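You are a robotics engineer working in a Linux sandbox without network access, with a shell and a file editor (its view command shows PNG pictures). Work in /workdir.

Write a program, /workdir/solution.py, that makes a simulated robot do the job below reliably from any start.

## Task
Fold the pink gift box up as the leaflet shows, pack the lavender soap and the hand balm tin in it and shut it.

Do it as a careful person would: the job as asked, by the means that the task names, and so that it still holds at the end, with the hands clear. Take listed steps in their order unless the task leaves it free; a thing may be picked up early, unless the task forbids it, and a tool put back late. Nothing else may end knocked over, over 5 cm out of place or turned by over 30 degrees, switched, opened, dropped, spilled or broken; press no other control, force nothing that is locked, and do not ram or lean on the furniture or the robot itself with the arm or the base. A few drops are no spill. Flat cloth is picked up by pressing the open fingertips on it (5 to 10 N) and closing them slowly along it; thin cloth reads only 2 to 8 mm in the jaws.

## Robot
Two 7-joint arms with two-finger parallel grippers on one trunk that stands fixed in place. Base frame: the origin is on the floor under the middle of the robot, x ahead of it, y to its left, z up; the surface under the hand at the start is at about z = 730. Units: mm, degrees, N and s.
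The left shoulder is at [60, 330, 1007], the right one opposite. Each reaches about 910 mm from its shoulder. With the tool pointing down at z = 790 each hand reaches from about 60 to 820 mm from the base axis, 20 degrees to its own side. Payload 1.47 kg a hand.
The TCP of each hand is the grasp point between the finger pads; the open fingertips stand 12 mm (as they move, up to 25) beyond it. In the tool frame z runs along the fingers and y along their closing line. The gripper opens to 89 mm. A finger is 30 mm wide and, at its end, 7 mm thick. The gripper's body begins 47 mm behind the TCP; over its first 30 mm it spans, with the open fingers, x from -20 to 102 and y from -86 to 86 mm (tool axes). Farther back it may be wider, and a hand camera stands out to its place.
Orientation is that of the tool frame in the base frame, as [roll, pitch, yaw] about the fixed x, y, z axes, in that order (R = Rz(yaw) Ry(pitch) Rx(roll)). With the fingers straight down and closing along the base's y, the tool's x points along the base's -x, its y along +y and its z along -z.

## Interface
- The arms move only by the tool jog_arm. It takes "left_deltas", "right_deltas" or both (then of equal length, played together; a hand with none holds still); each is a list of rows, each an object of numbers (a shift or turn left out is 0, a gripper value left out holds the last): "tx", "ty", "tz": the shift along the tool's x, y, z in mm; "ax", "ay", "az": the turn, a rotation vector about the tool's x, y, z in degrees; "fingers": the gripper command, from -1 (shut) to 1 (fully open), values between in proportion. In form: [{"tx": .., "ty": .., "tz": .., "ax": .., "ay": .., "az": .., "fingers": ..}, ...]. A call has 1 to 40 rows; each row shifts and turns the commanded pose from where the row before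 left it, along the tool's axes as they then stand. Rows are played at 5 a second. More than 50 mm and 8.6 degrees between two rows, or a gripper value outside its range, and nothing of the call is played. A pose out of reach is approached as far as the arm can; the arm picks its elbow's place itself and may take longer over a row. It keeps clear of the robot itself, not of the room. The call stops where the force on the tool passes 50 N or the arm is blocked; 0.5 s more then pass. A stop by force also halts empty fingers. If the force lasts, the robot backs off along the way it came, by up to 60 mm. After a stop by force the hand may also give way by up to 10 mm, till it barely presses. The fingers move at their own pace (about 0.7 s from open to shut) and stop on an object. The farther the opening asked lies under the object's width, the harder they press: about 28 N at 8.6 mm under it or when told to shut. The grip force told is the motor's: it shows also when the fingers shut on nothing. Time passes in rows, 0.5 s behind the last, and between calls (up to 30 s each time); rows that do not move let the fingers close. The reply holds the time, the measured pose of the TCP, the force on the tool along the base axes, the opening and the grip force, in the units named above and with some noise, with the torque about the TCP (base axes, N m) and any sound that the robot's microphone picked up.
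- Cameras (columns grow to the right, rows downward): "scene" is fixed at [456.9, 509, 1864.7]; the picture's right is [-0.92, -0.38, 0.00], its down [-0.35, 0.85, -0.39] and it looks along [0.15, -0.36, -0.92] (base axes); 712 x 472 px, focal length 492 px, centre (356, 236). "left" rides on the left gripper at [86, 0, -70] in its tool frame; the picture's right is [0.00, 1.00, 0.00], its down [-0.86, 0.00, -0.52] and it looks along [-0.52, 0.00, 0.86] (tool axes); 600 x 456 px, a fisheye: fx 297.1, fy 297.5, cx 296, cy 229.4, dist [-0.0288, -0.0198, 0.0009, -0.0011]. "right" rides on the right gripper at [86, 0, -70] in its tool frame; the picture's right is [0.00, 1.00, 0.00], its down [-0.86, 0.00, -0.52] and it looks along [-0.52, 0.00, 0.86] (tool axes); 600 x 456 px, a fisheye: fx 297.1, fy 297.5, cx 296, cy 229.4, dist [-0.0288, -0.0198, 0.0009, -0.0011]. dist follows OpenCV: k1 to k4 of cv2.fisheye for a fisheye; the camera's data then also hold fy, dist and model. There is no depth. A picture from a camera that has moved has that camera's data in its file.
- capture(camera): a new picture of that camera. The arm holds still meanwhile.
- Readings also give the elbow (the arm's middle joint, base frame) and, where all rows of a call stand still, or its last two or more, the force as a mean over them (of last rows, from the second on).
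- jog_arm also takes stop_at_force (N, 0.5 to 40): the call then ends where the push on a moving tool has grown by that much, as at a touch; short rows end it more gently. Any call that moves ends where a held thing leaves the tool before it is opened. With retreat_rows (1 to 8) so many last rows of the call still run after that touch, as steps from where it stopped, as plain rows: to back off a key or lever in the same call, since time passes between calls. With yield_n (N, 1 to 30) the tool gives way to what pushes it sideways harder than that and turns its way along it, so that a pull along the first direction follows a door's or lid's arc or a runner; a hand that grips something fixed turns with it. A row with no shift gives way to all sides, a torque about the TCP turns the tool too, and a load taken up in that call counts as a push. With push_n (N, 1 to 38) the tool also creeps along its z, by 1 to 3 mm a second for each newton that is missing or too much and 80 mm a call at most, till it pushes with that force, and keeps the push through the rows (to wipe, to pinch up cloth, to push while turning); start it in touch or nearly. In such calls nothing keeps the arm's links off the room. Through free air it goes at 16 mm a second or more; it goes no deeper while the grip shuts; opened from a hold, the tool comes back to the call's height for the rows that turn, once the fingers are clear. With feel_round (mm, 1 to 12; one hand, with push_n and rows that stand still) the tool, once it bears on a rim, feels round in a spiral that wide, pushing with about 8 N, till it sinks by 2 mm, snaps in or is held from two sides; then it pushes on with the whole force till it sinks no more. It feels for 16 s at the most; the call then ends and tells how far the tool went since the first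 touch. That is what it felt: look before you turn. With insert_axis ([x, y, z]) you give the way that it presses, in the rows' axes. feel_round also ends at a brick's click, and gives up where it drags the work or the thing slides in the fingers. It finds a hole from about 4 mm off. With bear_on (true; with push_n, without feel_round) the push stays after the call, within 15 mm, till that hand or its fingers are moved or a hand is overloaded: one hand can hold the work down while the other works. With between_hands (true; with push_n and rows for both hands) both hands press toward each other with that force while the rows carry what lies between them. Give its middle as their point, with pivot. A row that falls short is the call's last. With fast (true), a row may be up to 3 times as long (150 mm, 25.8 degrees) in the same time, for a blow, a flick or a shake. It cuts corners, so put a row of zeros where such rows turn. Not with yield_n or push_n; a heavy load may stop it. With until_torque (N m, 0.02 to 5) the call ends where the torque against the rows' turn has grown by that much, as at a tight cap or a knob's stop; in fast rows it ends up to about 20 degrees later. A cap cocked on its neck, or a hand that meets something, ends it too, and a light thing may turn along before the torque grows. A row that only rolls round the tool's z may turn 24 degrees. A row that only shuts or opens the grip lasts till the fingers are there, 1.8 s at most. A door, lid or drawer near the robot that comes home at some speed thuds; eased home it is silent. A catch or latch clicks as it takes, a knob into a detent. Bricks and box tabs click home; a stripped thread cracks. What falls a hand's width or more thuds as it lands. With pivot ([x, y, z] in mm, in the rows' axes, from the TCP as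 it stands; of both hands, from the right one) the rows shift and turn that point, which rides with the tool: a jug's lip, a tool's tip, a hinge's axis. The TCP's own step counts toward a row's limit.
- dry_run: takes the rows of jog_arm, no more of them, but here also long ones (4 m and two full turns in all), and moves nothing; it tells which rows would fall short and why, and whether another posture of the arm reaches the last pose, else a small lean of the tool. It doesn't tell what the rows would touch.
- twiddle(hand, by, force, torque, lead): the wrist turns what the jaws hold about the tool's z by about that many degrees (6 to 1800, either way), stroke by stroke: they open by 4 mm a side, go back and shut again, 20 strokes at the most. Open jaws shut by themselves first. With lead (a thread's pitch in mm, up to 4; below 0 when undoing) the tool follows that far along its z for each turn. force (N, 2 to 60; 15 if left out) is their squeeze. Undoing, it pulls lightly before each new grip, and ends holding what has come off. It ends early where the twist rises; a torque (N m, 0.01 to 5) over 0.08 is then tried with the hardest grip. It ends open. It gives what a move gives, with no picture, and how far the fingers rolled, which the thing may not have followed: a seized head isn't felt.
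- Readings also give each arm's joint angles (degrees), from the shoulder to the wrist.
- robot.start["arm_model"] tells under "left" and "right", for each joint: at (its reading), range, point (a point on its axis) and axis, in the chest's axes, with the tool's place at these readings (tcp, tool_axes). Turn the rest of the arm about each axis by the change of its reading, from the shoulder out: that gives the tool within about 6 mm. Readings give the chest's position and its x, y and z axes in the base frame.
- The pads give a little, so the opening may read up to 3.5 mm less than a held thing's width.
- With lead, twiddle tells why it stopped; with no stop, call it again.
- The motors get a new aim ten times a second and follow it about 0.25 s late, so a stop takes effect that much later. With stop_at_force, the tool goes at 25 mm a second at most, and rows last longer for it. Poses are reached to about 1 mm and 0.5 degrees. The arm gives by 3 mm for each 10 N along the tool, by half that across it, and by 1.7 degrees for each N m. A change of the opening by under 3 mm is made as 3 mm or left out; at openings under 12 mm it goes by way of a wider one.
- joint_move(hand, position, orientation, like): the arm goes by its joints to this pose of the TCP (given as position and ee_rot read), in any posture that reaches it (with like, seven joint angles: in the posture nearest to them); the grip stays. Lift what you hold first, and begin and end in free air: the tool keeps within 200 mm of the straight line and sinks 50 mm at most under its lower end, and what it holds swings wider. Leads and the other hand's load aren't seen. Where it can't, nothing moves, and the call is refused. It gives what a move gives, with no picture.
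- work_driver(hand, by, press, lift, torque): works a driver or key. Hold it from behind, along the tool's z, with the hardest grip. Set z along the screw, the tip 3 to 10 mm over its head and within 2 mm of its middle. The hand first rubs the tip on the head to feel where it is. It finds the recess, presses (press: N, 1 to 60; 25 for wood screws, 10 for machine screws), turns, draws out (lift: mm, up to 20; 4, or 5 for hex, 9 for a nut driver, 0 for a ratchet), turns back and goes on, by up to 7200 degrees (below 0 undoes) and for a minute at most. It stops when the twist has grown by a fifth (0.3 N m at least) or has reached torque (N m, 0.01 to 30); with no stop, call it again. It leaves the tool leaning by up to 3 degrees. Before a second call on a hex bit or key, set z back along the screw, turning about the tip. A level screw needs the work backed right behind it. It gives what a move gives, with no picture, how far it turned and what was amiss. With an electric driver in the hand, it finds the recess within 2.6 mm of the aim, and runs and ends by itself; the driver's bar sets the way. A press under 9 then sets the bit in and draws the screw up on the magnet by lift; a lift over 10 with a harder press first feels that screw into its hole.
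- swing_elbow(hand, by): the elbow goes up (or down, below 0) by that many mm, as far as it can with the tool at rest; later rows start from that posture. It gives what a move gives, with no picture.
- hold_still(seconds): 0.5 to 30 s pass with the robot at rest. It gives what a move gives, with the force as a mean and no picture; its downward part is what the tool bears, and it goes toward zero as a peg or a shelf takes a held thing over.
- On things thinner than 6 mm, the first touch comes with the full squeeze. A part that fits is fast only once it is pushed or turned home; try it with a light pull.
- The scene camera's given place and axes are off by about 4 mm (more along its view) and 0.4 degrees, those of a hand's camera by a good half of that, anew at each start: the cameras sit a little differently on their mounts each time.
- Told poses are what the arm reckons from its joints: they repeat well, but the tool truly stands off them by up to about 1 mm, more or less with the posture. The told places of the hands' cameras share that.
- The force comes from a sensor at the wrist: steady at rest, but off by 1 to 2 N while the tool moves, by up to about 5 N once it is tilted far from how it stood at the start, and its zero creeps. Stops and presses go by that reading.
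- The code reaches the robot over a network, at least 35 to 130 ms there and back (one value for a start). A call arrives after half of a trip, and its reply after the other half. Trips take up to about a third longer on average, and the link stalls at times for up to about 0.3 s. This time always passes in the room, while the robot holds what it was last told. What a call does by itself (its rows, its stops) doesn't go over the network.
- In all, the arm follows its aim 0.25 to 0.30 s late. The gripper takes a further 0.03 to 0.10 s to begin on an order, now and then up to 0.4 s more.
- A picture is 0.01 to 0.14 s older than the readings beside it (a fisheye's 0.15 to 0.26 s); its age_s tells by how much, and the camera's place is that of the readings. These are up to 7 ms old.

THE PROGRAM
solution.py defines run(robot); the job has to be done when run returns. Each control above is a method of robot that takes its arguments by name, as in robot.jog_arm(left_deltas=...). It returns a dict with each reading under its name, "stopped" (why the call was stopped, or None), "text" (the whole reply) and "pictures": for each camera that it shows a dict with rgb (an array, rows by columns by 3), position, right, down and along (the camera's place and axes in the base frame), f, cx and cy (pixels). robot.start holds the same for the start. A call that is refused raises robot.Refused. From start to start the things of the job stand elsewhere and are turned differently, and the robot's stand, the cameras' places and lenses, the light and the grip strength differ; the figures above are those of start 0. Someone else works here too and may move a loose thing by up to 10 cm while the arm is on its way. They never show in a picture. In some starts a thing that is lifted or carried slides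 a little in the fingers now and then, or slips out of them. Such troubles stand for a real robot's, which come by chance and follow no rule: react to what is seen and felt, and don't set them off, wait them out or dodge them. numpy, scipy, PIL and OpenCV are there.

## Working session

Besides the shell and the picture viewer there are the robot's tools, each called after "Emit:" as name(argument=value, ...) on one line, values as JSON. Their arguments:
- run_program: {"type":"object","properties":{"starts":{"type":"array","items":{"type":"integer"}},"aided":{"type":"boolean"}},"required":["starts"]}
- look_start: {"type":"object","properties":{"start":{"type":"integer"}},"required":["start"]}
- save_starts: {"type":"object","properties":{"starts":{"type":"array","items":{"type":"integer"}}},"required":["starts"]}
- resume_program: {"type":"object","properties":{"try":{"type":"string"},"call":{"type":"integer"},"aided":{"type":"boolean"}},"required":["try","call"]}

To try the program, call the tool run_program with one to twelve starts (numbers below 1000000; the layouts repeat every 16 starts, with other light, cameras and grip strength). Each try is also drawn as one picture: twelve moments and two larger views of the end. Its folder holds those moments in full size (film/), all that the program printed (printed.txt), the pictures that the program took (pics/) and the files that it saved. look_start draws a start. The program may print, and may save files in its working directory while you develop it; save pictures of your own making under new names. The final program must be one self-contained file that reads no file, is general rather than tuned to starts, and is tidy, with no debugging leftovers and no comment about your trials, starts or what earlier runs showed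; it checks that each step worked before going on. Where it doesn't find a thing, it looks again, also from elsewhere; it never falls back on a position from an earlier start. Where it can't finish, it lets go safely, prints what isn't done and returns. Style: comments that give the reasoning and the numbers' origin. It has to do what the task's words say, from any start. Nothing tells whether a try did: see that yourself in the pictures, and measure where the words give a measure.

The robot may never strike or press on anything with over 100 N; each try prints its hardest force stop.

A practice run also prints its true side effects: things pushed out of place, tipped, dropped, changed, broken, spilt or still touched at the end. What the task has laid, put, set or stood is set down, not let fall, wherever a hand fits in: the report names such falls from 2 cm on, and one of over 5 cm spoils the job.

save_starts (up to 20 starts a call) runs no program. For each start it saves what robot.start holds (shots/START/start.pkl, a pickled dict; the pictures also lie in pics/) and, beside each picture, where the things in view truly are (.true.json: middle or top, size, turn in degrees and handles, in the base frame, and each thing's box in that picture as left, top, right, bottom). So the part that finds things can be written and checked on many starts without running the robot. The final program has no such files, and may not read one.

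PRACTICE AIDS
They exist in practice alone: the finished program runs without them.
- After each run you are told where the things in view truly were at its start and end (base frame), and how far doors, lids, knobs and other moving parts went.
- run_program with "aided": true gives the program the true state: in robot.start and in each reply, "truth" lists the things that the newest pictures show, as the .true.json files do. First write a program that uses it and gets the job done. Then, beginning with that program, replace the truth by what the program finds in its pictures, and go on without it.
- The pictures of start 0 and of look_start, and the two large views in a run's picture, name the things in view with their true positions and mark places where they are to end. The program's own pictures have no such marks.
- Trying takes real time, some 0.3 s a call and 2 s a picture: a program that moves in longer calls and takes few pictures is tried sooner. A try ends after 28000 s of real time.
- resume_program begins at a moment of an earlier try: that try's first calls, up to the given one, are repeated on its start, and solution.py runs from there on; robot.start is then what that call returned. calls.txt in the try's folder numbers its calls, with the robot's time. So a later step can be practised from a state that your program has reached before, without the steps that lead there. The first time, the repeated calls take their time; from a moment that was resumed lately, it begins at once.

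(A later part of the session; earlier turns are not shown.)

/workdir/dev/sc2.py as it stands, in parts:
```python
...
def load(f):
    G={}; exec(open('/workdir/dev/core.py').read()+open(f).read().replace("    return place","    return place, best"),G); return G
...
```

```bash
cd /workdir; cp solution.py dev/final057.py
cat > dev/chk.py <<'E'
import glob,json,sys,numpy as np
from PIL import Image,ImageDraw
ds=sorted(glob.glob(f'/workdir/runs/{sys.argv[1]}_*')); W=Image.new('RGB',(3*540,200*((len(ds)+2)//3)))
for i,d in enumerate(ds):
    fs=[f for f in sorted(glob.glob(d+'/pics/*_left.json')) if json.load(open(f))['position'][2]>1100]
    a=Image.open(fs[-2][:-4]+'png').crop((215,100,395,280)).resize((200,200),Image.LANCZOS)
    b=Image.open(sorted(glob.glob(d+'/film/[0-9]*s.png'))[-1]).resize((320,200),Image.LANCZOS)
    x,y=i%3*540,i//3*200; W.paste(a,(x,y)); W.paste(b,(x+200,y)); ImageDraw.Draw(W).text((x+3,y+3),d[-8:],fill=(0,0,255))
W.save('/workdir/dev/a.png')
E
python3 dev/chk.py 057; grep -n "left the tool" runs/057_start1{03,09,10}/calls.txt | cut -c1-260 | head; sed -n 20,22p runs/057_start110/calls.txt | cut -c1-300
```

```text
20 41.2 s jog_arm
21 42.2 s jog_arm
22 43.9 s jog_arm
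```

View /workdir/dev/a.png

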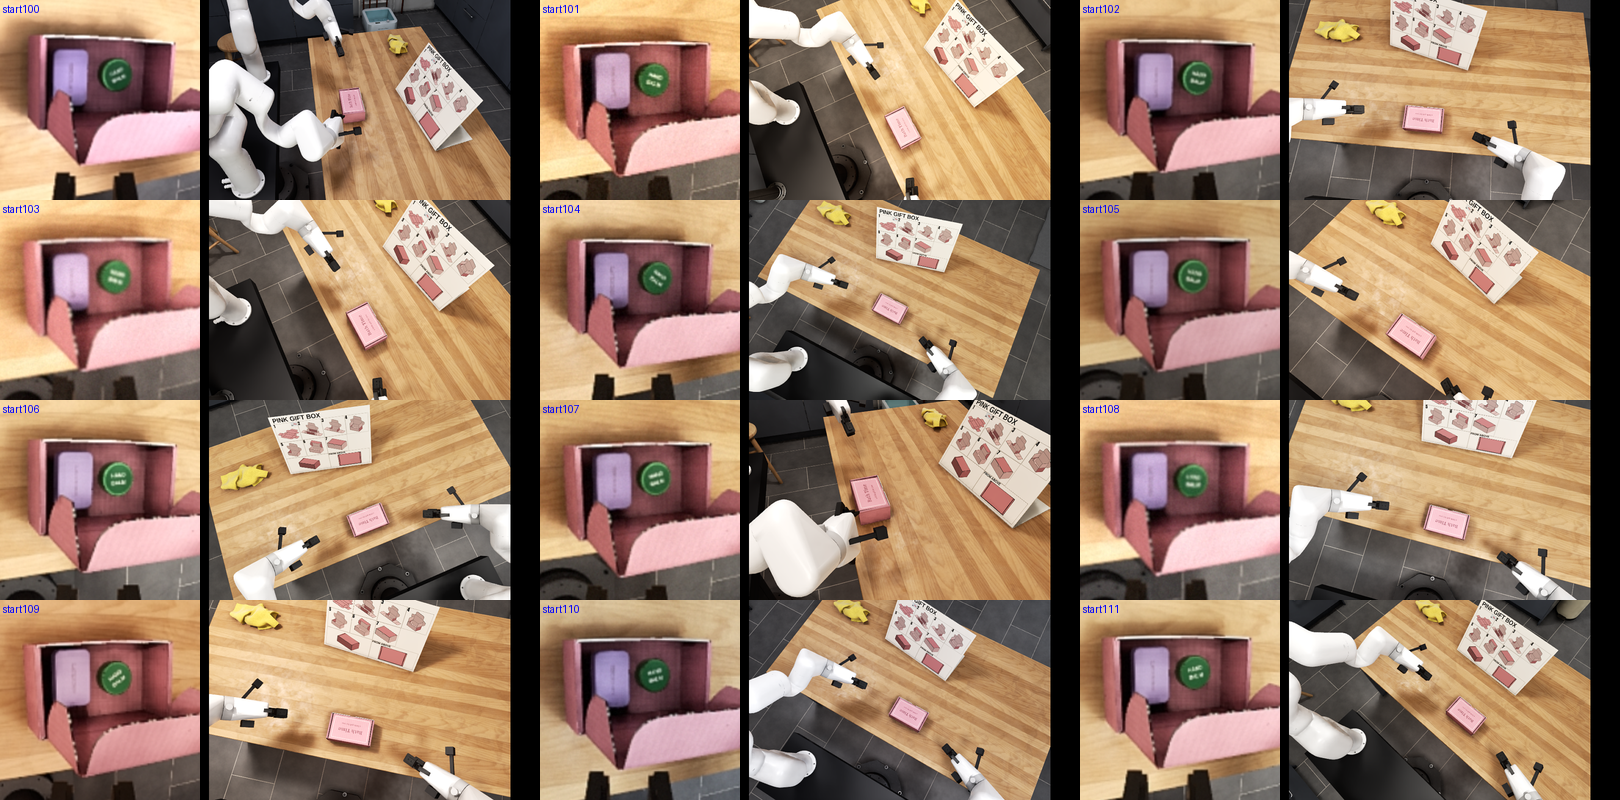

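Emit:
run_program(starts=[112,113,114,115,5008,5009,5010,5011])

```text
start 112: the program ran to its end; ended at 770 s after 425 calls; force stops 0; side effects: none; picture: runs/058_start112/film.png
truly, at the start (base frame, mm): pink gift box middle [594.0, 81.0, 731.0], turned -114.0 degrees; lavender soap middle [651.0, 395.0, 739.0], turned -95.0 degrees; pink gift box inside top [597.0, 79.0, 732.0], turned -114.0 degrees; hand balm tin middle [649.0, -275.0, 739.0], turned -105.0 degrees; pink gift box right inner wall middle [519.0, -86.0, 731.0], turned to -0.0 degrees (shut 90.0, open 0.0); pink gift box right wall top middle [532.0, -56.0, 731.0], turned to -0.0 degrees (shut 90.0, open 0.0); pink gift box right outer wall middle [546.0, -26.0, 731.0], turned to -0.0 degrees (shut 90.0, open 0.0); pink gift box right front ear middle [477.0, 17.0, 731.0], turned to -0.0 degrees (shut 90.0, open 0.0); pink gift box right back ear middle [623.0, -48.0, 731.0], turned to 0.0 degrees (shut 90.0, open 0.0); pink gift box left front ear middle [564.0, 210.0, 731.0], turned to -0.0 degrees (shut 90.0, open 0.0); pink gift box front wall middle [519.0, 114.0, 731.0], turned to 0.0 degrees (shut 90.0, open 0.0); pink gift box right lid wing middle [701.0, -78.0, 731.0], turned to 0.0 degrees (shut 90.0, open 0.0); pink gift box back wall middle [668.0, 47.0, 731.0], turned to -0.0 degrees (shut 90.0, open 0.0); pink gift box left outer wall middle [642.0, 188.0, 731.0], turned to -0.0 degrees (shut 90.0, open 0.0); pink gift box left wall top middle [655.0, 218.0, 731.0], turned to -0.0 degrees (shut 90.0, open 0.0); pink gift box left inner wall middle [669.0, 248.0, 731.0], turned to -0.0 degrees (shut 90.0, open 0.0)
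truly, at the end (base frame, mm): pink gift box right wall top middle [556.0, 83.0, 793.0], turned to 88.3 degrees (shut 90.0, open 0.0); pink gift box left wall top middle [557.0, -84.0, 793.0], turned to 88.1 degrees (shut 90.0, open 0.0); pink gift box right outer wall middle [556.0, 85.0, 762.0], turned to 89.6 degrees (shut 90.0, open 0.0); pink gift box left outer wall middle [557.0, -87.0, 762.0], turned to 89.6 degrees (shut 90.0, open 0.0); pink gift box right inner wall middle [556.0, 80.0, 763.0], turned to 91.1 degrees (shut 90.0, open 0.0); pink gift box left inner wall middle [557.0, -82.0, 763.0], turned to 91.2 degrees (shut 90.0, open 0.0); pink gift box lid middle [557.0, -1.0, 791.0], turned to 91.1 degrees (shut 90.0, open 0.0); pink gift box back wall middle [506.0, -1.0, 762.0], turned to 91.2 degrees (shut 90.0, open 0.0); pink gift box front wall middle [608.0, -1.0, 762.0], turned to 89.2 degrees (shut 90.0, open 0.0)
truly, parts that move: pink gift box right inner wall turns from 90 (shut) to 0 (open) degrees: -0 at the start, -0 to 107.4 on the way, 91.1 at the end; pink gift box right wall top turns from 90 (shut) to 0 (open) degrees: -0 at the start, -0.3 to 103.2 on the way, 88.3 at the end; pink gift box right outer wall turns from 90 (shut) to 0 (open) degrees: -0 at the start, -0 to 90.4 on the way, 89.6 at the end; pink gift box right front ear turns from 90 (shut) to 0 (open) degrees: -0 at the start, -23.9 to 149.9 on the way, 89.4 at the end; pink gift box right back ear turns from 90 (shut) to 0 (open) degrees: 0 at the start, -22.7 to 154.4 on the way, 89.5 at the end; pink gift box left front ear turns from 90 (shut) to 0 (open) degrees: -0 at the start, -23.9 to 149.1 on the way, 89.4 at the end; pink gift box front wall turns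 from 90 (shut) to 0 (open) degrees: 0 at the start, 0 to 147.9 on the way, 89.2 at the end; pink gift box right lid wing turns from 90 (shut) to 0 (open) degrees: 0 at the start, 0 to 159.3 on the way, 90.2 at the end
The box is folded, packed and shut.

start 113: the program ran to its end; ended at 718 s after 430 calls; force stops 0; side effects: none; picture: runs/058_start113/film.png
truly, at the start (base frame, mm): pink gift box middle [563.0, 119.0, 731.0], turned -47.0 degrees; lavender soap middle [601.0, 386.0, 739.0], turned 116.0 degrees; pink gift box inside top [566.0, 121.0, 732.0], turned -47.0 degrees; hand balm tin middle [569.0, -231.0, 739.0], turned -98.0 degrees; pink gift box left inner wall middle [439.0, 253.0, 731.0], turned to -0.0 degrees (shut 90.0, open 0.0); pink gift box left wall top middle [461.0, 229.0, 731.0], turned to -0.0 degrees (shut 90.0, open 0.0); pink gift box left outer wall middle [484.0, 205.0, 731.0], turned to -0.0 degrees (shut 90.0, open 0.0); pink gift box left back ear middle [550.0, 251.0, 731.0], turned to 0.0 degrees (shut 90.0, open 0.0); pink gift box left front ear middle [432.0, 142.0, 731.0], turned to -0.0 degrees (shut 90.0, open 0.0); pink gift box left lid wing middle [615.0, 303.0, 731.0], turned to 0.0 degrees (shut 90.0, open 0.0); pink gift box right front ear middle [575.0, -14.0, 731.0], turned to -0.0 degrees (shut 90.0, open 0.0); pink gift box back wall middle [623.0, 174.0, 731.0], turned to -0.0 degrees (shut 90.0, open 0.0); pink gift box front wall middle [503.0, 63.0, 731.0], turned to 0.0 degrees (shut 90.0, open 0.0); pink gift box lid middle [683.0, 229.0, 731.0], turned to -0.0 degrees (shut 90.0, open 0.0); pink gift box right outer wall middle [642.0, 33.0, 731.0], turned to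 -0.0 degrees (shut 90.0, open 0.0); pink gift box right wall top middle [664.0, 8.0, 731.0], turned to -0.0 degrees (shut 90.0, open 0.0)
truly, at the end (base frame, mm): pink gift box right wall top middle [529.0, 84.0, 793.0], turned to 88.2 degrees (shut 90.0, open 0.0); pink gift box left wall top middle [530.0, -83.0, 793.0], turned to 88.1 degrees (shut 90.0, open 0.0); pink gift box right outer wall middle [529.0, 87.0, 762.0], turned to 89.6 degrees (shut 90.0, open 0.0); pink gift box right inner wall middle [529.0, 81.0, 763.0], turned to 91.2 degrees (shut 90.0, open 0.0); pink gift box left outer wall middle [530.0, -85.0, 762.0], turned to 89.6 degrees (shut 90.0, open 0.0); pink gift box left inner wall middle [530.0, -80.0, 763.0], turned to 91.3 degrees (shut 90.0, open 0.0); pink gift box lid middle [530.0, 1.0, 791.0], turned to 91.2 degrees (shut 90.0, open 0.0); pink gift box back wall middle [479.0, 1.0, 762.0], turned to 91.2 degrees (shut 90.0, open 0.0); pink gift box front wall middle [581.0, 1.0, 762.0], turned to 89.2 degrees (shut 90.0, open 0.0); gift box leaflet middle [928.0, 121.0, 863.0], turned -99.0 degrees
truly, parts that move: pink gift box left inner wall turns from 90 (shut) to 0 (open) degrees: -0 at the start, -0 to 106.6 on the way, 91.3 at the end; pink gift box left wall top turns from 90 (shut) to 0 (open) degrees: -0 at the start, -0.1 to 100.5 on the way, 88.1 at the end; pink gift box left outer wall turns from 90 (shut) to 0 (open) degrees: -0 at the start, -0 to 90.4 on the way, 89.6 at the end; pink gift box left back ear turns from 90 (shut) to 0 (open) degrees: 0 at the start, -18.1 to 156.3 on the way, 89.5 at the end; pink gift box left front ear turns from 90 (shut) to 0 (open) degrees: -0 at the start, -25.9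 to 151.9 on the way, 89.4 at the end; pink gift box left lid wing turns from 90 (shut) to 0 (open) degrees: 0 at the start, -0.7 to 157.3 on the way, 89.4 at the end; pink gift box right front ear turns from 90 (shut) to 0 (open) degrees: -0 at the start, -25.9 to 153.5 on the way, 89.4 at the end; pink gift box back wall turns from 90 (shut) to 0 (open) degrees: -0 at the start, -0 to 148.7 on the way, 91.2 at the end
The box is folded, packed and shut.

start 114: the program ran to its end; ended at 733 s after 428 calls; force stops 0; side effects: none; picture: runs/058_start114/film.png
truly, at the start (base frame, mm): pink gift box middle [557.0, -31.0, 731.0], turned -37.0 degrees; lavender soap middle [524.0, 265.0, 739.0], turned 82.0 degrees; pink gift box inside top [560.0, -28.0, 732.0], turned -37.0 degrees; hand balm tin middle [531.0, -282.0, 739.0], turned -87.0 degrees; pink gift box right front ear middle [593.0, -159.0, 731.0], turned to -0.0 degrees (shut 90.0, open 0.0); pink gift box front wall middle [508.0, -97.0, 731.0], turned to 0.0 degrees (shut 90.0, open 0.0); pink gift box right wall top middle [677.0, -122.0, 731.0], turned to -0.0 degrees (shut 90.0, open 0.0); pink gift box right inner wall middle [703.0, -142.0, 731.0], turned to -0.0 degrees (shut 90.0, open 0.0); pink gift box right outer wall middle [651.0, -102.0, 731.0], turned to -0.0 degrees (shut 90.0, open 0.0); pink gift box left inner wall middle [412.0, 79.0, 731.0], turned to -0.0 degrees (shut 90.0, open 0.0); pink gift box left wall top middle [438.0, 59.0, 731.0], turned to -0.0 degrees (shut 90.0, open 0.0); pink gift box left back ear middle [522.0, 96.0, 731.0], turned to 0.0 degrees (shut 90.0, open 0.0); pink gift box left outer wall middle [464.0, 39.0, 731.0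], turned to -0.0 degrees (shut 90.0, open 0.0); pink gift box left lid wing middle [576.0, 160.0, 731.0], turned to 0.0 degrees (shut 90.0, open 0.0); pink gift box left front ear middle [425.0, -32.0, 731.0], turned to -0.0 degrees (shut 90.0, open 0.0); pink gift box back wall middle [607.0, 34.0, 731.0], turned to -0.0 degrees (shut 90.0, open 0.0)
truly, at the end (base frame, mm): pink gift box right wall top middle [525.0, 84.0, 793.0], turned to 88.0 degrees (shut 90.0, open 0.0); pink gift box left wall top middle [527.0, -83.0, 793.0], turned to 88.2 degrees (shut 90.0, open 0.0); pink gift box right outer wall middle [525.0, 87.0, 762.0], turned to 89.6 degrees (shut 90.0, open 0.0); pink gift box left outer wall middle [527.0, -86.0, 762.0], turned to 89.6 degrees (shut 90.0, open 0.0); pink gift box right lid wing middle [525.0, 78.0, 768.0], turned to 89.1 degrees (shut 90.0, open 0.0); pink gift box right inner wall middle [525.0, 81.0, 763.0], turned to 91.4 degrees (shut 90.0, open 0.0); pink gift box left lid wing middle [526.0, -77.0, 768.0], turned to 89.1 degrees (shut 90.0, open 0.0); pink gift box left inner wall middle [527.0, -80.0, 763.0], turned to 91.1 degrees (shut 90.0, open 0.0); pink gift box lid middle [526.0, 0.0, 791.0], turned to 91.1 degrees (shut 90.0, open 0.0); pink gift box back wall middle [475.0, 0.0, 762.0], turned to 91.2 degrees (shut 90.0, open 0.0); pink gift box front wall middle [577.0, 1.0, 762.0], turned to 89.2 degrees (shut 90.0, open 0.0); gift box leaflet middle [893.0, 69.0, 863.0], turned -79.0 degrees
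truly, parts that move: pink gift box right front ear turns from 90 (shut) to 0 (open) degrees: -0 at the start, -21.3 to 149.6 on the way, 89.4 at the end; pink gift box front wall turns from 90 (shut) to 0 (open) degrees: 0 at the start, 0 to 147.1 on the way, 89.2 at the end; pink gift box right wall top turns from 90 (shut) to 0 (open) degrees: -0 at the start, -0.3 to 100.8 on the way, 88 at the end; pink gift box right inner wall turns from 90 (shut) to 0 (open) degrees: -0 at the start, -0 to 96.5 on the way, 91.4 at the end; pink gift box right outer wall turns from 90 (shut) to 0 (open) degrees: -0 at the start, -0 to 90.4 on the way, 89.6 at the end; pink gift box left inner wall turns from 90 (shut) to 0 (open) degrees: -0 at the start, -0 to 107.3 on the way, 91.1 at the end; pink gift box left wall top turns from 90 (shut) to 0 (open) degrees: -0 at the start, -0 to 101.2 on the way, 88.2 at the end; pink gift box left back ear turns from 90 (shut) to 0 (open) degrees: 0 at the start, -19.3 to 155.9 on the way, 89.5 at the end
The box is folded, packed and shut.

start 115: the program ran to its end; ended at 747 s after 451 calls; force stops 0; side effects: none; picture: runs/058_start115/film.png
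truly, at the start (base frame, mm): pink gift box middle [559.0, 38.0, 731.0], turned -56.0 degrees; lavender soap middle [585.0, 292.0, 739.0], turned 168.0 degrees; pink gift box inside top [562.0, 40.0, 732.0], turned -56.0 degrees; hand balm tin middle [622.0, -317.0, 739.0], turned -83.0 degrees; pink gift box left inner wall middle [458.0, 190.0, 731.0], turned to -0.0 degrees (shut 90.0, open 0.0); pink gift box left wall top middle [476.0, 163.0, 731.0], turned to -0.0 degrees (shut 90.0, open 0.0); pink gift box right inner wall middle [660.0, -114.0, 731.0], turned to -0.0 degrees (shut 90.0, open 0.0); pink gift box left outer wall middle [494.0, 135.0, 731.0], turned to -0.0 degrees (shut 90.0, open 0.0); pink gift box left front ear middle [434.0, 81.0, 731.0], turned to -0.0 degrees (shut 90.0, open 0.0); pink gift box right front ear middle [551.0, -95.0, 731.0], turned to -0.0 degrees (shut 90.0, open 0.0); pink gift box right wall top middle [642.0, -87.0, 731.0], turned to -0.0 degrees (shut 90.0, open 0.0); pink gift box left back ear middle [567.0, 170.0, 731.0], turned to 0.0 degrees (shut 90.0, open 0.0); pink gift box right outer wall middle [624.0, -59.0, 731.0], turned to -0.0 degrees (shut 90.0, open 0.0); pink gift box front wall middle [491.0, -7.0, 731.0], turned to 0.0 degrees (shut 90.0, open 0.0); pink gift box left lid wing middle [639.0, 212.0, 731.0], turned to 0.0 degrees (shut 90.0, open 0.0); pink gift box back wall middle [627.0, 83.0, 731.0], turned to -0.0 degrees (shut 90.0, open 0.0)
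truly, at the end (base frame, mm): pink gift box right wall top middle [522.0, 81.0, 793.0], turned to 87.9 degrees (shut 90.0, open 0.0); pink gift box left wall top middle [524.0, -86.0, 793.0], turned to 87.9 degrees (shut 90.0, open 0.0); pink gift box right outer wall middle [522.0, 83.0, 762.0], turned to 89.6 degrees (shut 90.0, open 0.0); pink gift box left outer wall middle [524.0, -89.0, 762.0], turned to 89.6 degrees (shut 90.0, open 0.0); pink gift box right inner wall middle [523.0, 78.0, 763.0], turned to 91.5 degrees (shut 90.0, open 0.0); pink gift box left lid wing middle [524.0, -80.0, 768.0], turned to 89.2 degrees (shut 90.0, open 0.0); pink gift box left inner wall middle [524.0, -83.0, 763.0], turned to 91.5 degrees (shut 90.0, open 0.0); pink gift box lid middle [523.0, -3.0, 791.0], turned to 91.1 degrees (shut 90.0, open 0.0); pink gift box back wall middle [473.0, -3.0, 762.0], turned to 91.2 degrees (shut 90.0, open 0.0); pink gift box front wall middle [575.0, -2.0, 762.0], turned to 89.2 degrees (shut 90.0, open 0.0)
truly, parts that move: pink gift box left inner wall turns from 90 (shut) to 0 (open) degrees: -0 at the start, -0 to 106.3 on the way, 91.5 at the end; pink gift box left wall top turns from 90 (shut) to 0 (open) degrees: -0 at the start, -0.1 to 100.9 on the way, 87.9 at the end; pink gift box right inner wall turns from 90 (shut) to 0 (open) degrees: -0 at the start, -0 to 102.8 on the way, 91.5 at the end; pink gift box left outer wall turns from 90 (shut) to 0 (open) degrees: -0 at the start, -0 to 90.4 on the way, 89.6 at the end; pink gift box left front ear turns from 90 (shut) to 0 (open) degrees: -0 at the start, -24.1 to 151.3 on the way, 89.4 at the end; pink gift box right front ear turns from 90 (shut) to 0 (open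) degrees: -0 at the start, -24.1 to 151.3 on the way, 89.4 at the end; pink gift box right wall top turns from 90 (shut) to 0 (open) degrees: -0 at the start, -0.3 to 100.8 on the way, 87.9 at the end; pink gift box left back ear turns from 90 (shut) to 0 (open) degrees: 0 at the start, -20.2 to 155.1 on the way, 89.5 at the end
The box is folded, packed and shut.

start 5008: the program ran to its end; ended at 745 s after 447 calls; force stops 0; side effects: none; picture: runs/058_start5008/film.png
truly, at the start (base frame, mm): pink gift box middle [594.0, 81.0, 731.0], turned -114.0 degrees; lavender soap middle [651.0, 395.0, 739.0], turned -95.0 degrees; pink gift box inside top [597.0, 79.0, 732.0], turned -114.0 degrees; hand balm tin middle [649.0, -275.0, 739.0], turned -105.0 degrees
truly, at the end (base frame, mm): pink gift box right wall top middle [558.0, 84.0, 793.0], turned to 87.9 degrees (shut 90.0, open 0.0); pink gift box left wall top middle [559.0, -84.0, 793.0], turned to 88.2 degrees (shut 90.0, open 0.0); pink gift box right outer wall middle [558.0, 86.0, 762.0], turned to 89.6 degrees (shut 90.0, open 0.0); pink gift box right inner wall middle [558.0, 81.0, 763.0], turned to 91.5 degrees (shut 90.0, open 0.0); pink gift box left outer wall middle [559.0, -86.0, 762.0], turned to 89.6 degrees (shut 90.0, open 0.0); pink gift box left inner wall middle [559.0, -81.0, 763.0], turned to 91.1 degrees (shut 90.0, open 0.0); pink gift box lid middle [559.0, 0.0, 791.0], turned to 91.1 degrees (shut 90.0, open 0.0); pink gift box back wall middle [508.0, 0.0, 762.0], turned to 91.2 degrees (shut 90.0, open 0.0); pink gift box front wall middle [610.0, 0.0, 762.0], turned to 89.2 degrees (shut 90.0, open 0.0)
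truly, parts that move: pink gift box left outer wall turns from 90 (shut) to 0 (open) degrees: -0 at the start, -0 to 90.4 on the way, 89.6 at the end; pink gift box front wall turns from 90 (shut) to 0 (open) degrees: 0 at the start, 0 to 147.9 on the way, 89.2 at the end; pink gift box left front ear turns from 90 (shut) to 0 (open) degrees: -0 at the start, -23.7 to 152.4 on the way, 89.4 at the end; pink gift box left wall top turns from 90 (shut) to 0 (open) degrees: -0 at the start, -0 to 100.7 on the way, 88.2 at the end; pink gift box back wall turns from 90 (shut) to 0 (open) degrees: -0 at the start, -0 to 148.3 on the way, 91.2 at the end; pink gift box left back ear turns from 90 (shut) to 0 (open) degrees: 0 at the start, -17.2 to 155 on the way, 89.5 at the end; pink gift box left inner wall turns from 90 (shut) to 0 (open) degrees: -0 at the start, -0 to 95.2 on the way, 91.1 at the end; pink gift box right front ear turns from 90 (shut) to 0 (open) degrees: -0 at the start, -23.7 to 152.5 on the way, 89.4 at the end
While moving the hand balm tin aside, the hand balm tin is not in the jaws.
The box is folded, packed and shut.

start 5009: the program ran to its end; ended at 696 s after 407 calls; force stops 0; side effects: none; picture: runs/058_start5009/film.png
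truly, at the start (base frame, mm): pink gift box middle [563.0, 119.0, 731.0], turned -47.0 degrees; lavender soap middle [601.0, 386.0, 739.0], turned 116.0 degrees; pink gift box inside top [566.0, 121.0, 732.0], turned -47.0 degrees; hand balm tin middle [569.0, -231.0, 739.0], turned -98.0 degrees; pink gift box left inner wall middle [439.0, 253.0, 731.0], turned to -0.0 degrees (shut 90.0, open 0.0); pink gift box left wall top middle [461.0, 229.0, 731.0], turned to -0.0 degrees (shut 90.0, open 0.0); pink gift box left outer wall middle [484.0, 205.0, 731.0], turned to -0.0 degrees (shut 90.0, open 0.0); pink gift box left front ear middle [432.0, 142.0, 731.0], turned to -0.0 degrees (shut 90.0, open 0.0); pink gift box left back ear middle [550.0, 251.0, 731.0], turned to 0.0 degrees (shut 90.0, open 0.0); pink gift box front wall middle [503.0, 64.0, 731.0], turned to 0.0 degrees (shut 90.0, open 0.0); pink gift box right front ear middle [575.0, -13.0, 731.0], turned to -0.0 degrees (shut 90.0, open 0.0); pink gift box left lid wing middle [615.0, 304.0, 731.0], turned to 0.0 degrees (shut 90.0, open 0.0); pink gift box back wall middle [623.0, 174.0, 731.0], turned to -0.0 degrees (shut 90.0, open 0.0); pink gift box right outer wall middle [642.0, 33.0, 731.0], turned to -0.0 degrees (shut 90.0, open 0.0); pink gift box right wall top middle [664.0, 8.0, 731.0], turned to -0.0 degrees (shut 90.0, open 0.0); pink gift box lid middle [683.0, 229.0, 731.0], turned to -0.0 degrees (shut 90.0, open 0.0)
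truly, at the end (base frame, mm): pink gift box right wall top middle [521.0, 84.0, 793.0], turned to 88.1 degrees (shut 90.0, open 0.0); pink gift box left wall top middle [524.0, -84.0, 793.0], turned to 88.4 degrees (shut 90.0, open 0.0); pink gift box right outer wall middle [521.0, 86.0, 762.0], turned to 89.6 degrees (shut 90.0, open 0.0); pink gift box left outer wall middle [524.0, -86.0, 762.0], turned to 89.6 degrees (shut 90.0, open 0.0); pink gift box right inner wall middle [522.0, 81.0, 763.0], turned to 91.2 degrees (shut 90.0, open 0.0); pink gift box left lid wing middle [524.0, -78.0, 768.0], turned to 89.7 degrees (shut 90.0, open 0.0); pink gift box left inner wall middle [524.0, -81.0, 763.0], turned to 90.9 degrees (shut 90.0, open 0.0); pink gift box lid middle [523.0, 0.0, 791.0], turned to 91.2 degrees (shut 90.0, open 0.0); pink gift box back wall middle [472.0, -1.0, 762.0], turned to 91.2 degrees (shut 90.0, open 0.0); pink gift box front wall middle [574.0, 1.0, 762.0], turned to 89.2 degrees (shut 90.0, open 0.0); gift box leaflet middle [928.0, 122.0, 863.0], turned -99.0 degrees
truly, parts that move: pink gift box left inner wall turns from 90 (shut) to 0 (open) degrees: -0 at the start, -0 to 95.3 on the way, 90.9 at the end; pink gift box left wall top turns from 90 (shut) to 0 (open) degrees: -0 at the start, -0 to 103.4 on the way, 88.4 at the end; pink gift box left outer wall turns from 90 (shut) to 0 (open) degrees: -0 at the start, -0 to 90.4 on the way, 89.6 at the end; pink gift box left front ear turns from 90 (shut) to 0 (open) degrees: -0 at the start, -14.6 to 150.8 on the way, 89.4 at the end; pink gift box left back ear turns from 90 (shut) to 0 (open) degrees: 0 at the start, -22.8 to 153.7 on the way, 89.5 at the end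; pink gift box front wall turns from 90 (shut) to 0 (open) degrees: 0 at the start, 0 to 145.2 on the way, 89.2 at the end; pink gift box right front ear turns from 90 (shut) to 0 (open) degrees: -0 at the start, -14.6 to 150.7 on the way, 89.4 at the end; pink gift box left lid wing turns from 90 (shut) to 0 (open) degrees: 0 at the start, -1.1 to 157.8 on the way, 89.7 at the end
The box is folded, packed and shut.

start 5010: the program ran to its end; ended at 720 s after 419 calls; force stops 0; side effects: none; picture: runs/058_start5010/film.png
truly, at the start (base frame, mm): pink gift box middle [557.0, -31.0, 731.0], turned -37.0 degrees; lavender soap middle [524.0, 265.0, 739.0], turned 82.0 degrees; pink gift box inside top [560.0, -28.0, 732.0], turned -37.0 degrees; hand balm tin middle [531.0, -282.0, 739.0], turned -87.0 degrees; pink gift box right front ear middle [593.0, -159.0, 731.0], turned to -0.0 degrees (shut 90.0, open 0.0); pink gift box left inner wall middle [412.0, 79.0, 731.0], turned to -0.0 degrees (shut 90.0, open 0.0); pink gift box front wall middle [508.0, -97.0, 731.0], turned to 0.0 degrees (shut 90.0, open 0.0); pink gift box right inner wall middle [703.0, -142.0, 731.0], turned to -0.0 degrees (shut 90.0, open 0.0); pink gift box right wall top middle [677.0, -122.0, 731.0], turned to -0.0 degrees (shut 90.0, open 0.0); pink gift box left wall top middle [438.0, 59.0, 731.0], turned to -0.0 degrees (shut 90.0, open 0.0); pink gift box left back ear middle [522.0, 96.0, 731.0], turned to 0.0 degrees (shut 90.0, open 0.0); pink gift box right outer wall middle [651.0, -102.0, 731.0], turned to -0.0 degrees (shut 90.0, open 0.0); pink gift box left lid wing middle [576.0, 160.0, 731.0], turned to 0.0 degrees (shut 90.0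, open 0.0); pink gift box left outer wall middle [464.0, 39.0, 731.0], turned to -0.0 degrees (shut 90.0, open 0.0); pink gift box left front ear middle [425.0, -32.0, 731.0], turned to -0.0 degrees (shut 90.0, open 0.0); pink gift box back wall middle [607.0, 34.0, 731.0], turned to -0.0 degrees (shut 90.0, open 0.0)
truly, at the end (base frame, mm): pink gift box right wall top middle [519.0, 82.0, 793.0], turned to 88.1 degrees (shut 90.0, open 0.0); pink gift box left wall top middle [519.0, -86.0, 793.0], turned to 87.8 degrees (shut 90.0, open 0.0); pink gift box right outer wall middle [519.0, 84.0, 762.0], turned to 89.6 degrees (shut 90.0, open 0.0); pink gift box left outer wall middle [519.0, -88.0, 762.0], turned to 89.6 degrees (shut 90.0, open 0.0); pink gift box right inner wall middle [519.0, 79.0, 763.0], turned to 91.2 degrees (shut 90.0, open 0.0); pink gift box left lid wing middle [519.0, -80.0, 768.0], turned to 89.2 degrees (shut 90.0, open 0.0); pink gift box left inner wall middle [519.0, -83.0, 763.0], turned to 91.6 degrees (shut 90.0, open 0.0); pink gift box lid middle [519.0, -2.0, 791.0], turned to 91.1 degrees (shut 90.0, open 0.0); pink gift box back wall middle [469.0, -2.0, 762.0], turned to 91.2 degrees (shut 90.0, open 0.0); pink gift box front wall middle [570.0, -2.0, 762.0], turned to 89.2 degrees (shut 90.0, open 0.0); gift box leaflet middle [893.0, 69.0, 863.0], turned -79.0 degrees
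truly, parts that move: pink gift box right front ear turns from 90 (shut) to 0 (open) degrees: -0 at the start, -27.7 to 149.1 on the way, 89.4 at the end; pink gift box left inner wall turns from 90 (shut) to 0 (open) degrees: -0 at the start, -0 to 103.9 on the way, 91.6 at the end; pink gift box front wall turns from 90 (shut) to 0 (open) degrees: 0 at the start, 0 to 149.4 on the way, 89.2 at the end; pink gift box right inner wall turns from 90 (shut) to 0 (open) degrees: -0 at the start, -0 to 100.5 on the way, 91.2 at the end; pink gift box right wall top turns from 90 (shut) to 0 (open) degrees: -0 at the start, -0.3 to 100.2 on the way, 88.1 at the end; pink gift box left wall top turns from 90 (shut) to 0 (open) degrees: -0 at the start, -0.1 to 102 on the way, 87.8 at the end; pink gift box left back ear turns from 90 (shut) to 0 (open) degrees: 0 at the start, -15.9 to 153.7 on the way, 89.5 at the end; pink gift box right outer wall turns from 90 (shut) to 0 (open) degrees: -0 at the start, -0.1 to 90.4 on the way, 89.6 at the end
The box is folded, packed and shut.

start 5011: the program ran to its end; ended at 773 s after 442 calls; force stops 0; side effects: none; picture: runs/058_start5011/film.png
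truly, at the start (base frame, mm): pink gift box middle [559.0, 38.0, 731.0], turned -56.0 degrees; lavender soap middle [585.0, 292.0, 739.0], turned 168.0 degrees; pink gift box inside top [562.0, 40.0, 732.0], turned -56.0 degrees; hand balm tin middle [622.0, -317.0, 739.0], turned -83.0 degrees
truly, at the end (base frame, mm): pink gift box right wall top middle [525.0, 83.0, 793.0], turned to 87.9 degrees (shut 90.0, open 0.0); pink gift box left wall top middle [525.0, -84.0, 793.0], turned to 88.3 degrees (shut 90.0, open 0.0); pink gift box right outer wall middle [525.0, 85.0, 762.0], turned to 89.6 degrees (shut 90.0, open 0.0); pink gift box left outer wall middle [525.0, -87.0, 762.0], turned to 89.6 degrees (shut 90.0, open 0.0); pink gift box right inner wall middle [525.0, 80.0, 763.0], turned to 91.4 degrees (shut 90.0, open 0.0); pink gift box left inner wall middle [525.0, -82.0, 763.0], turned to 91.0 degrees (shut 90.0, open 0.0); pink gift box lid middle [525.0, -1.0, 791.0], turned to 91.1 degrees (shut 90.0, open 0.0); pink gift box back wall middle [475.0, -1.0, 762.0], turned to 91.2 degrees (shut 90.0, open 0.0); pink gift box front wall middle [576.0, -1.0, 762.0], turned to 89.2 degrees (shut 90.0, open 0.0)
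truly, parts that move: pink gift box left back ear turns from 90 (shut) to 0 (open) degrees: 0 at the start, -18.7 to 155.3 on the way, 89.5 at the end; pink gift box back wall turns from 90 (shut) to 0 (open) degrees: -0 at the start, -0 to 148.9 on the way, 91.2 at the end; pink gift box left lid wing turns from 90 (shut) to 0 (open) degrees: 0 at the start, -1 to 156.6 on the way, 89.3 at the end; pink gift box left outer wall turns from 90 (shut) to 0 (open) degrees: -0 at the start, -0 to 90.5 on the way, 89.6 at the end; pink gift box lid turns from 90 (shut) to 0 (open) degrees: -0 at the start, -1.6 to 91.1 on the way, 91.1 at the end; pink gift box left wall top turns from 90 (shut) to 0 (open) degrees: -0 at the start, -0.1 to 102.2 on the way, 88.3 at the end; pink gift box left inner wall turns from 90 (shut) to 0 (open) degrees: -0 at the start, -0 to 95.9 on the way, 91 at the end; pink gift box left front ear turns from 90 (shut) to 0 (open) degrees: -0 at the start, -17 to 149.5 on the way, 89.4 at the end
The box is folded, packed and shut.
```

```bash
cd /workdir; cat > dev/picks.py <<'E'
# where the close looks before each pick-up were taken (camera x, y)
import glob,json,sys
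for d in sorted(sum([glob.glob(f'/workdir/runs/{r}_*') for r in sys.argv[1:]],[])):
    t=open(d+'/printed.txt').read()
    if 'While' not in t: continue
    P=[(f.split('/')[-1][:5],json.load(open(f))['position']) for f in sorted(glob.glob(d+'/pics/*t.json'))]
    print(d[-12:],[(n,round(p[0]),round(p[1])) for n,p in P if 923<p[2]<931 and abs(p[1])>60])
E
python3 dev/picks.py 057 058
```

```text
057_start103 [('018_l', 640, 290), ('041_r', 694, -253), ('061_r', 734, -329), ('386_l', 618, 451), ('407_l', 640, 233), ('429_r', 699, -451)]
057_start107 [('018_l', 665, 202), ('041_r', 760, -335), ('335_l', 662, 447), ('357_l', 681, 503), ('379_r', 750, -449)]
057_start109 [('018_l', 599, 205), ('041_r', 703, -326), ('369_l', 619, 448), ('390_l', 627, 380), ('412_r', 702, -451)]
057_start110 [('019_l', 616, 493), ('042_l', 616, 484), ('064_r', 646, -244), ('366_l', 573, 450), ('387_r', 651, -450), ('408_r', 651, -427)]
58_start5008 [('019_l', 664, 492), ('041_r', 747, -275), ('061_r', 823, -295), ('373_l', 673, 453), ('394_r', 750, -450)]
```

```bash
cd /workdir; python3 dev/chk.py 058; cmp solution.py dev/final057.py && echo same; grep -c "open(\|pickle\|truth" solution.py
```

```text
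same
0
```

View /workdir/dev/a.png

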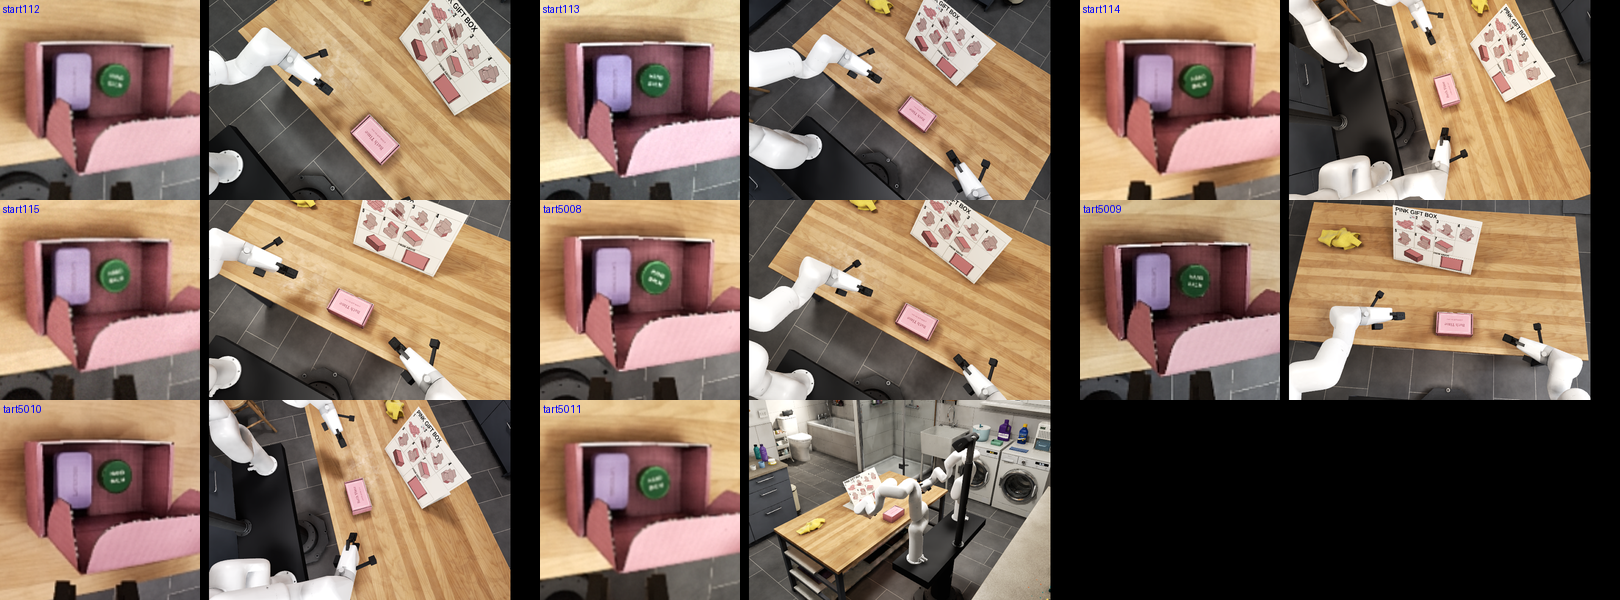

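```bash
cd /workdir; cmp solution.py dev/final057.py && echo "same as tested"; python3 -m py_compile solution.py && echo compiles; grep -H "While\|Stopped" runs/05[78]_*/printed.txt; grep -l "folded, packed and shut" runs/05[78]_*/printed.txt | wc -l
```

```text
same as tested
compiles
runs/057_start103/printed.txt:While moving the hand balm tin aside, the hand balm tin is not in the jaws.
runs/057_start103/printed.txt:While packing the lavender soap, the lavender soap slipped from the left hand.
runs/057_start107/printed.txt:While packing the lavender soap, the lavender soap is not in the jaws.
runs/057_start109/printed.txt:While packing the lavender soap, the lavender soap slipped from the left hand.
runs/057_start110/printed.txt:While moving the lavender soap aside, the lavender soap slipped from the left hand.
runs/057_start110/printed.txt:While packing the hand balm tin, the hand balm tin slipped from the right hand.
runs/058_start5008/printed.txt:While moving the hand balm tin aside, the hand balm tin is not in the jaws.
20
```

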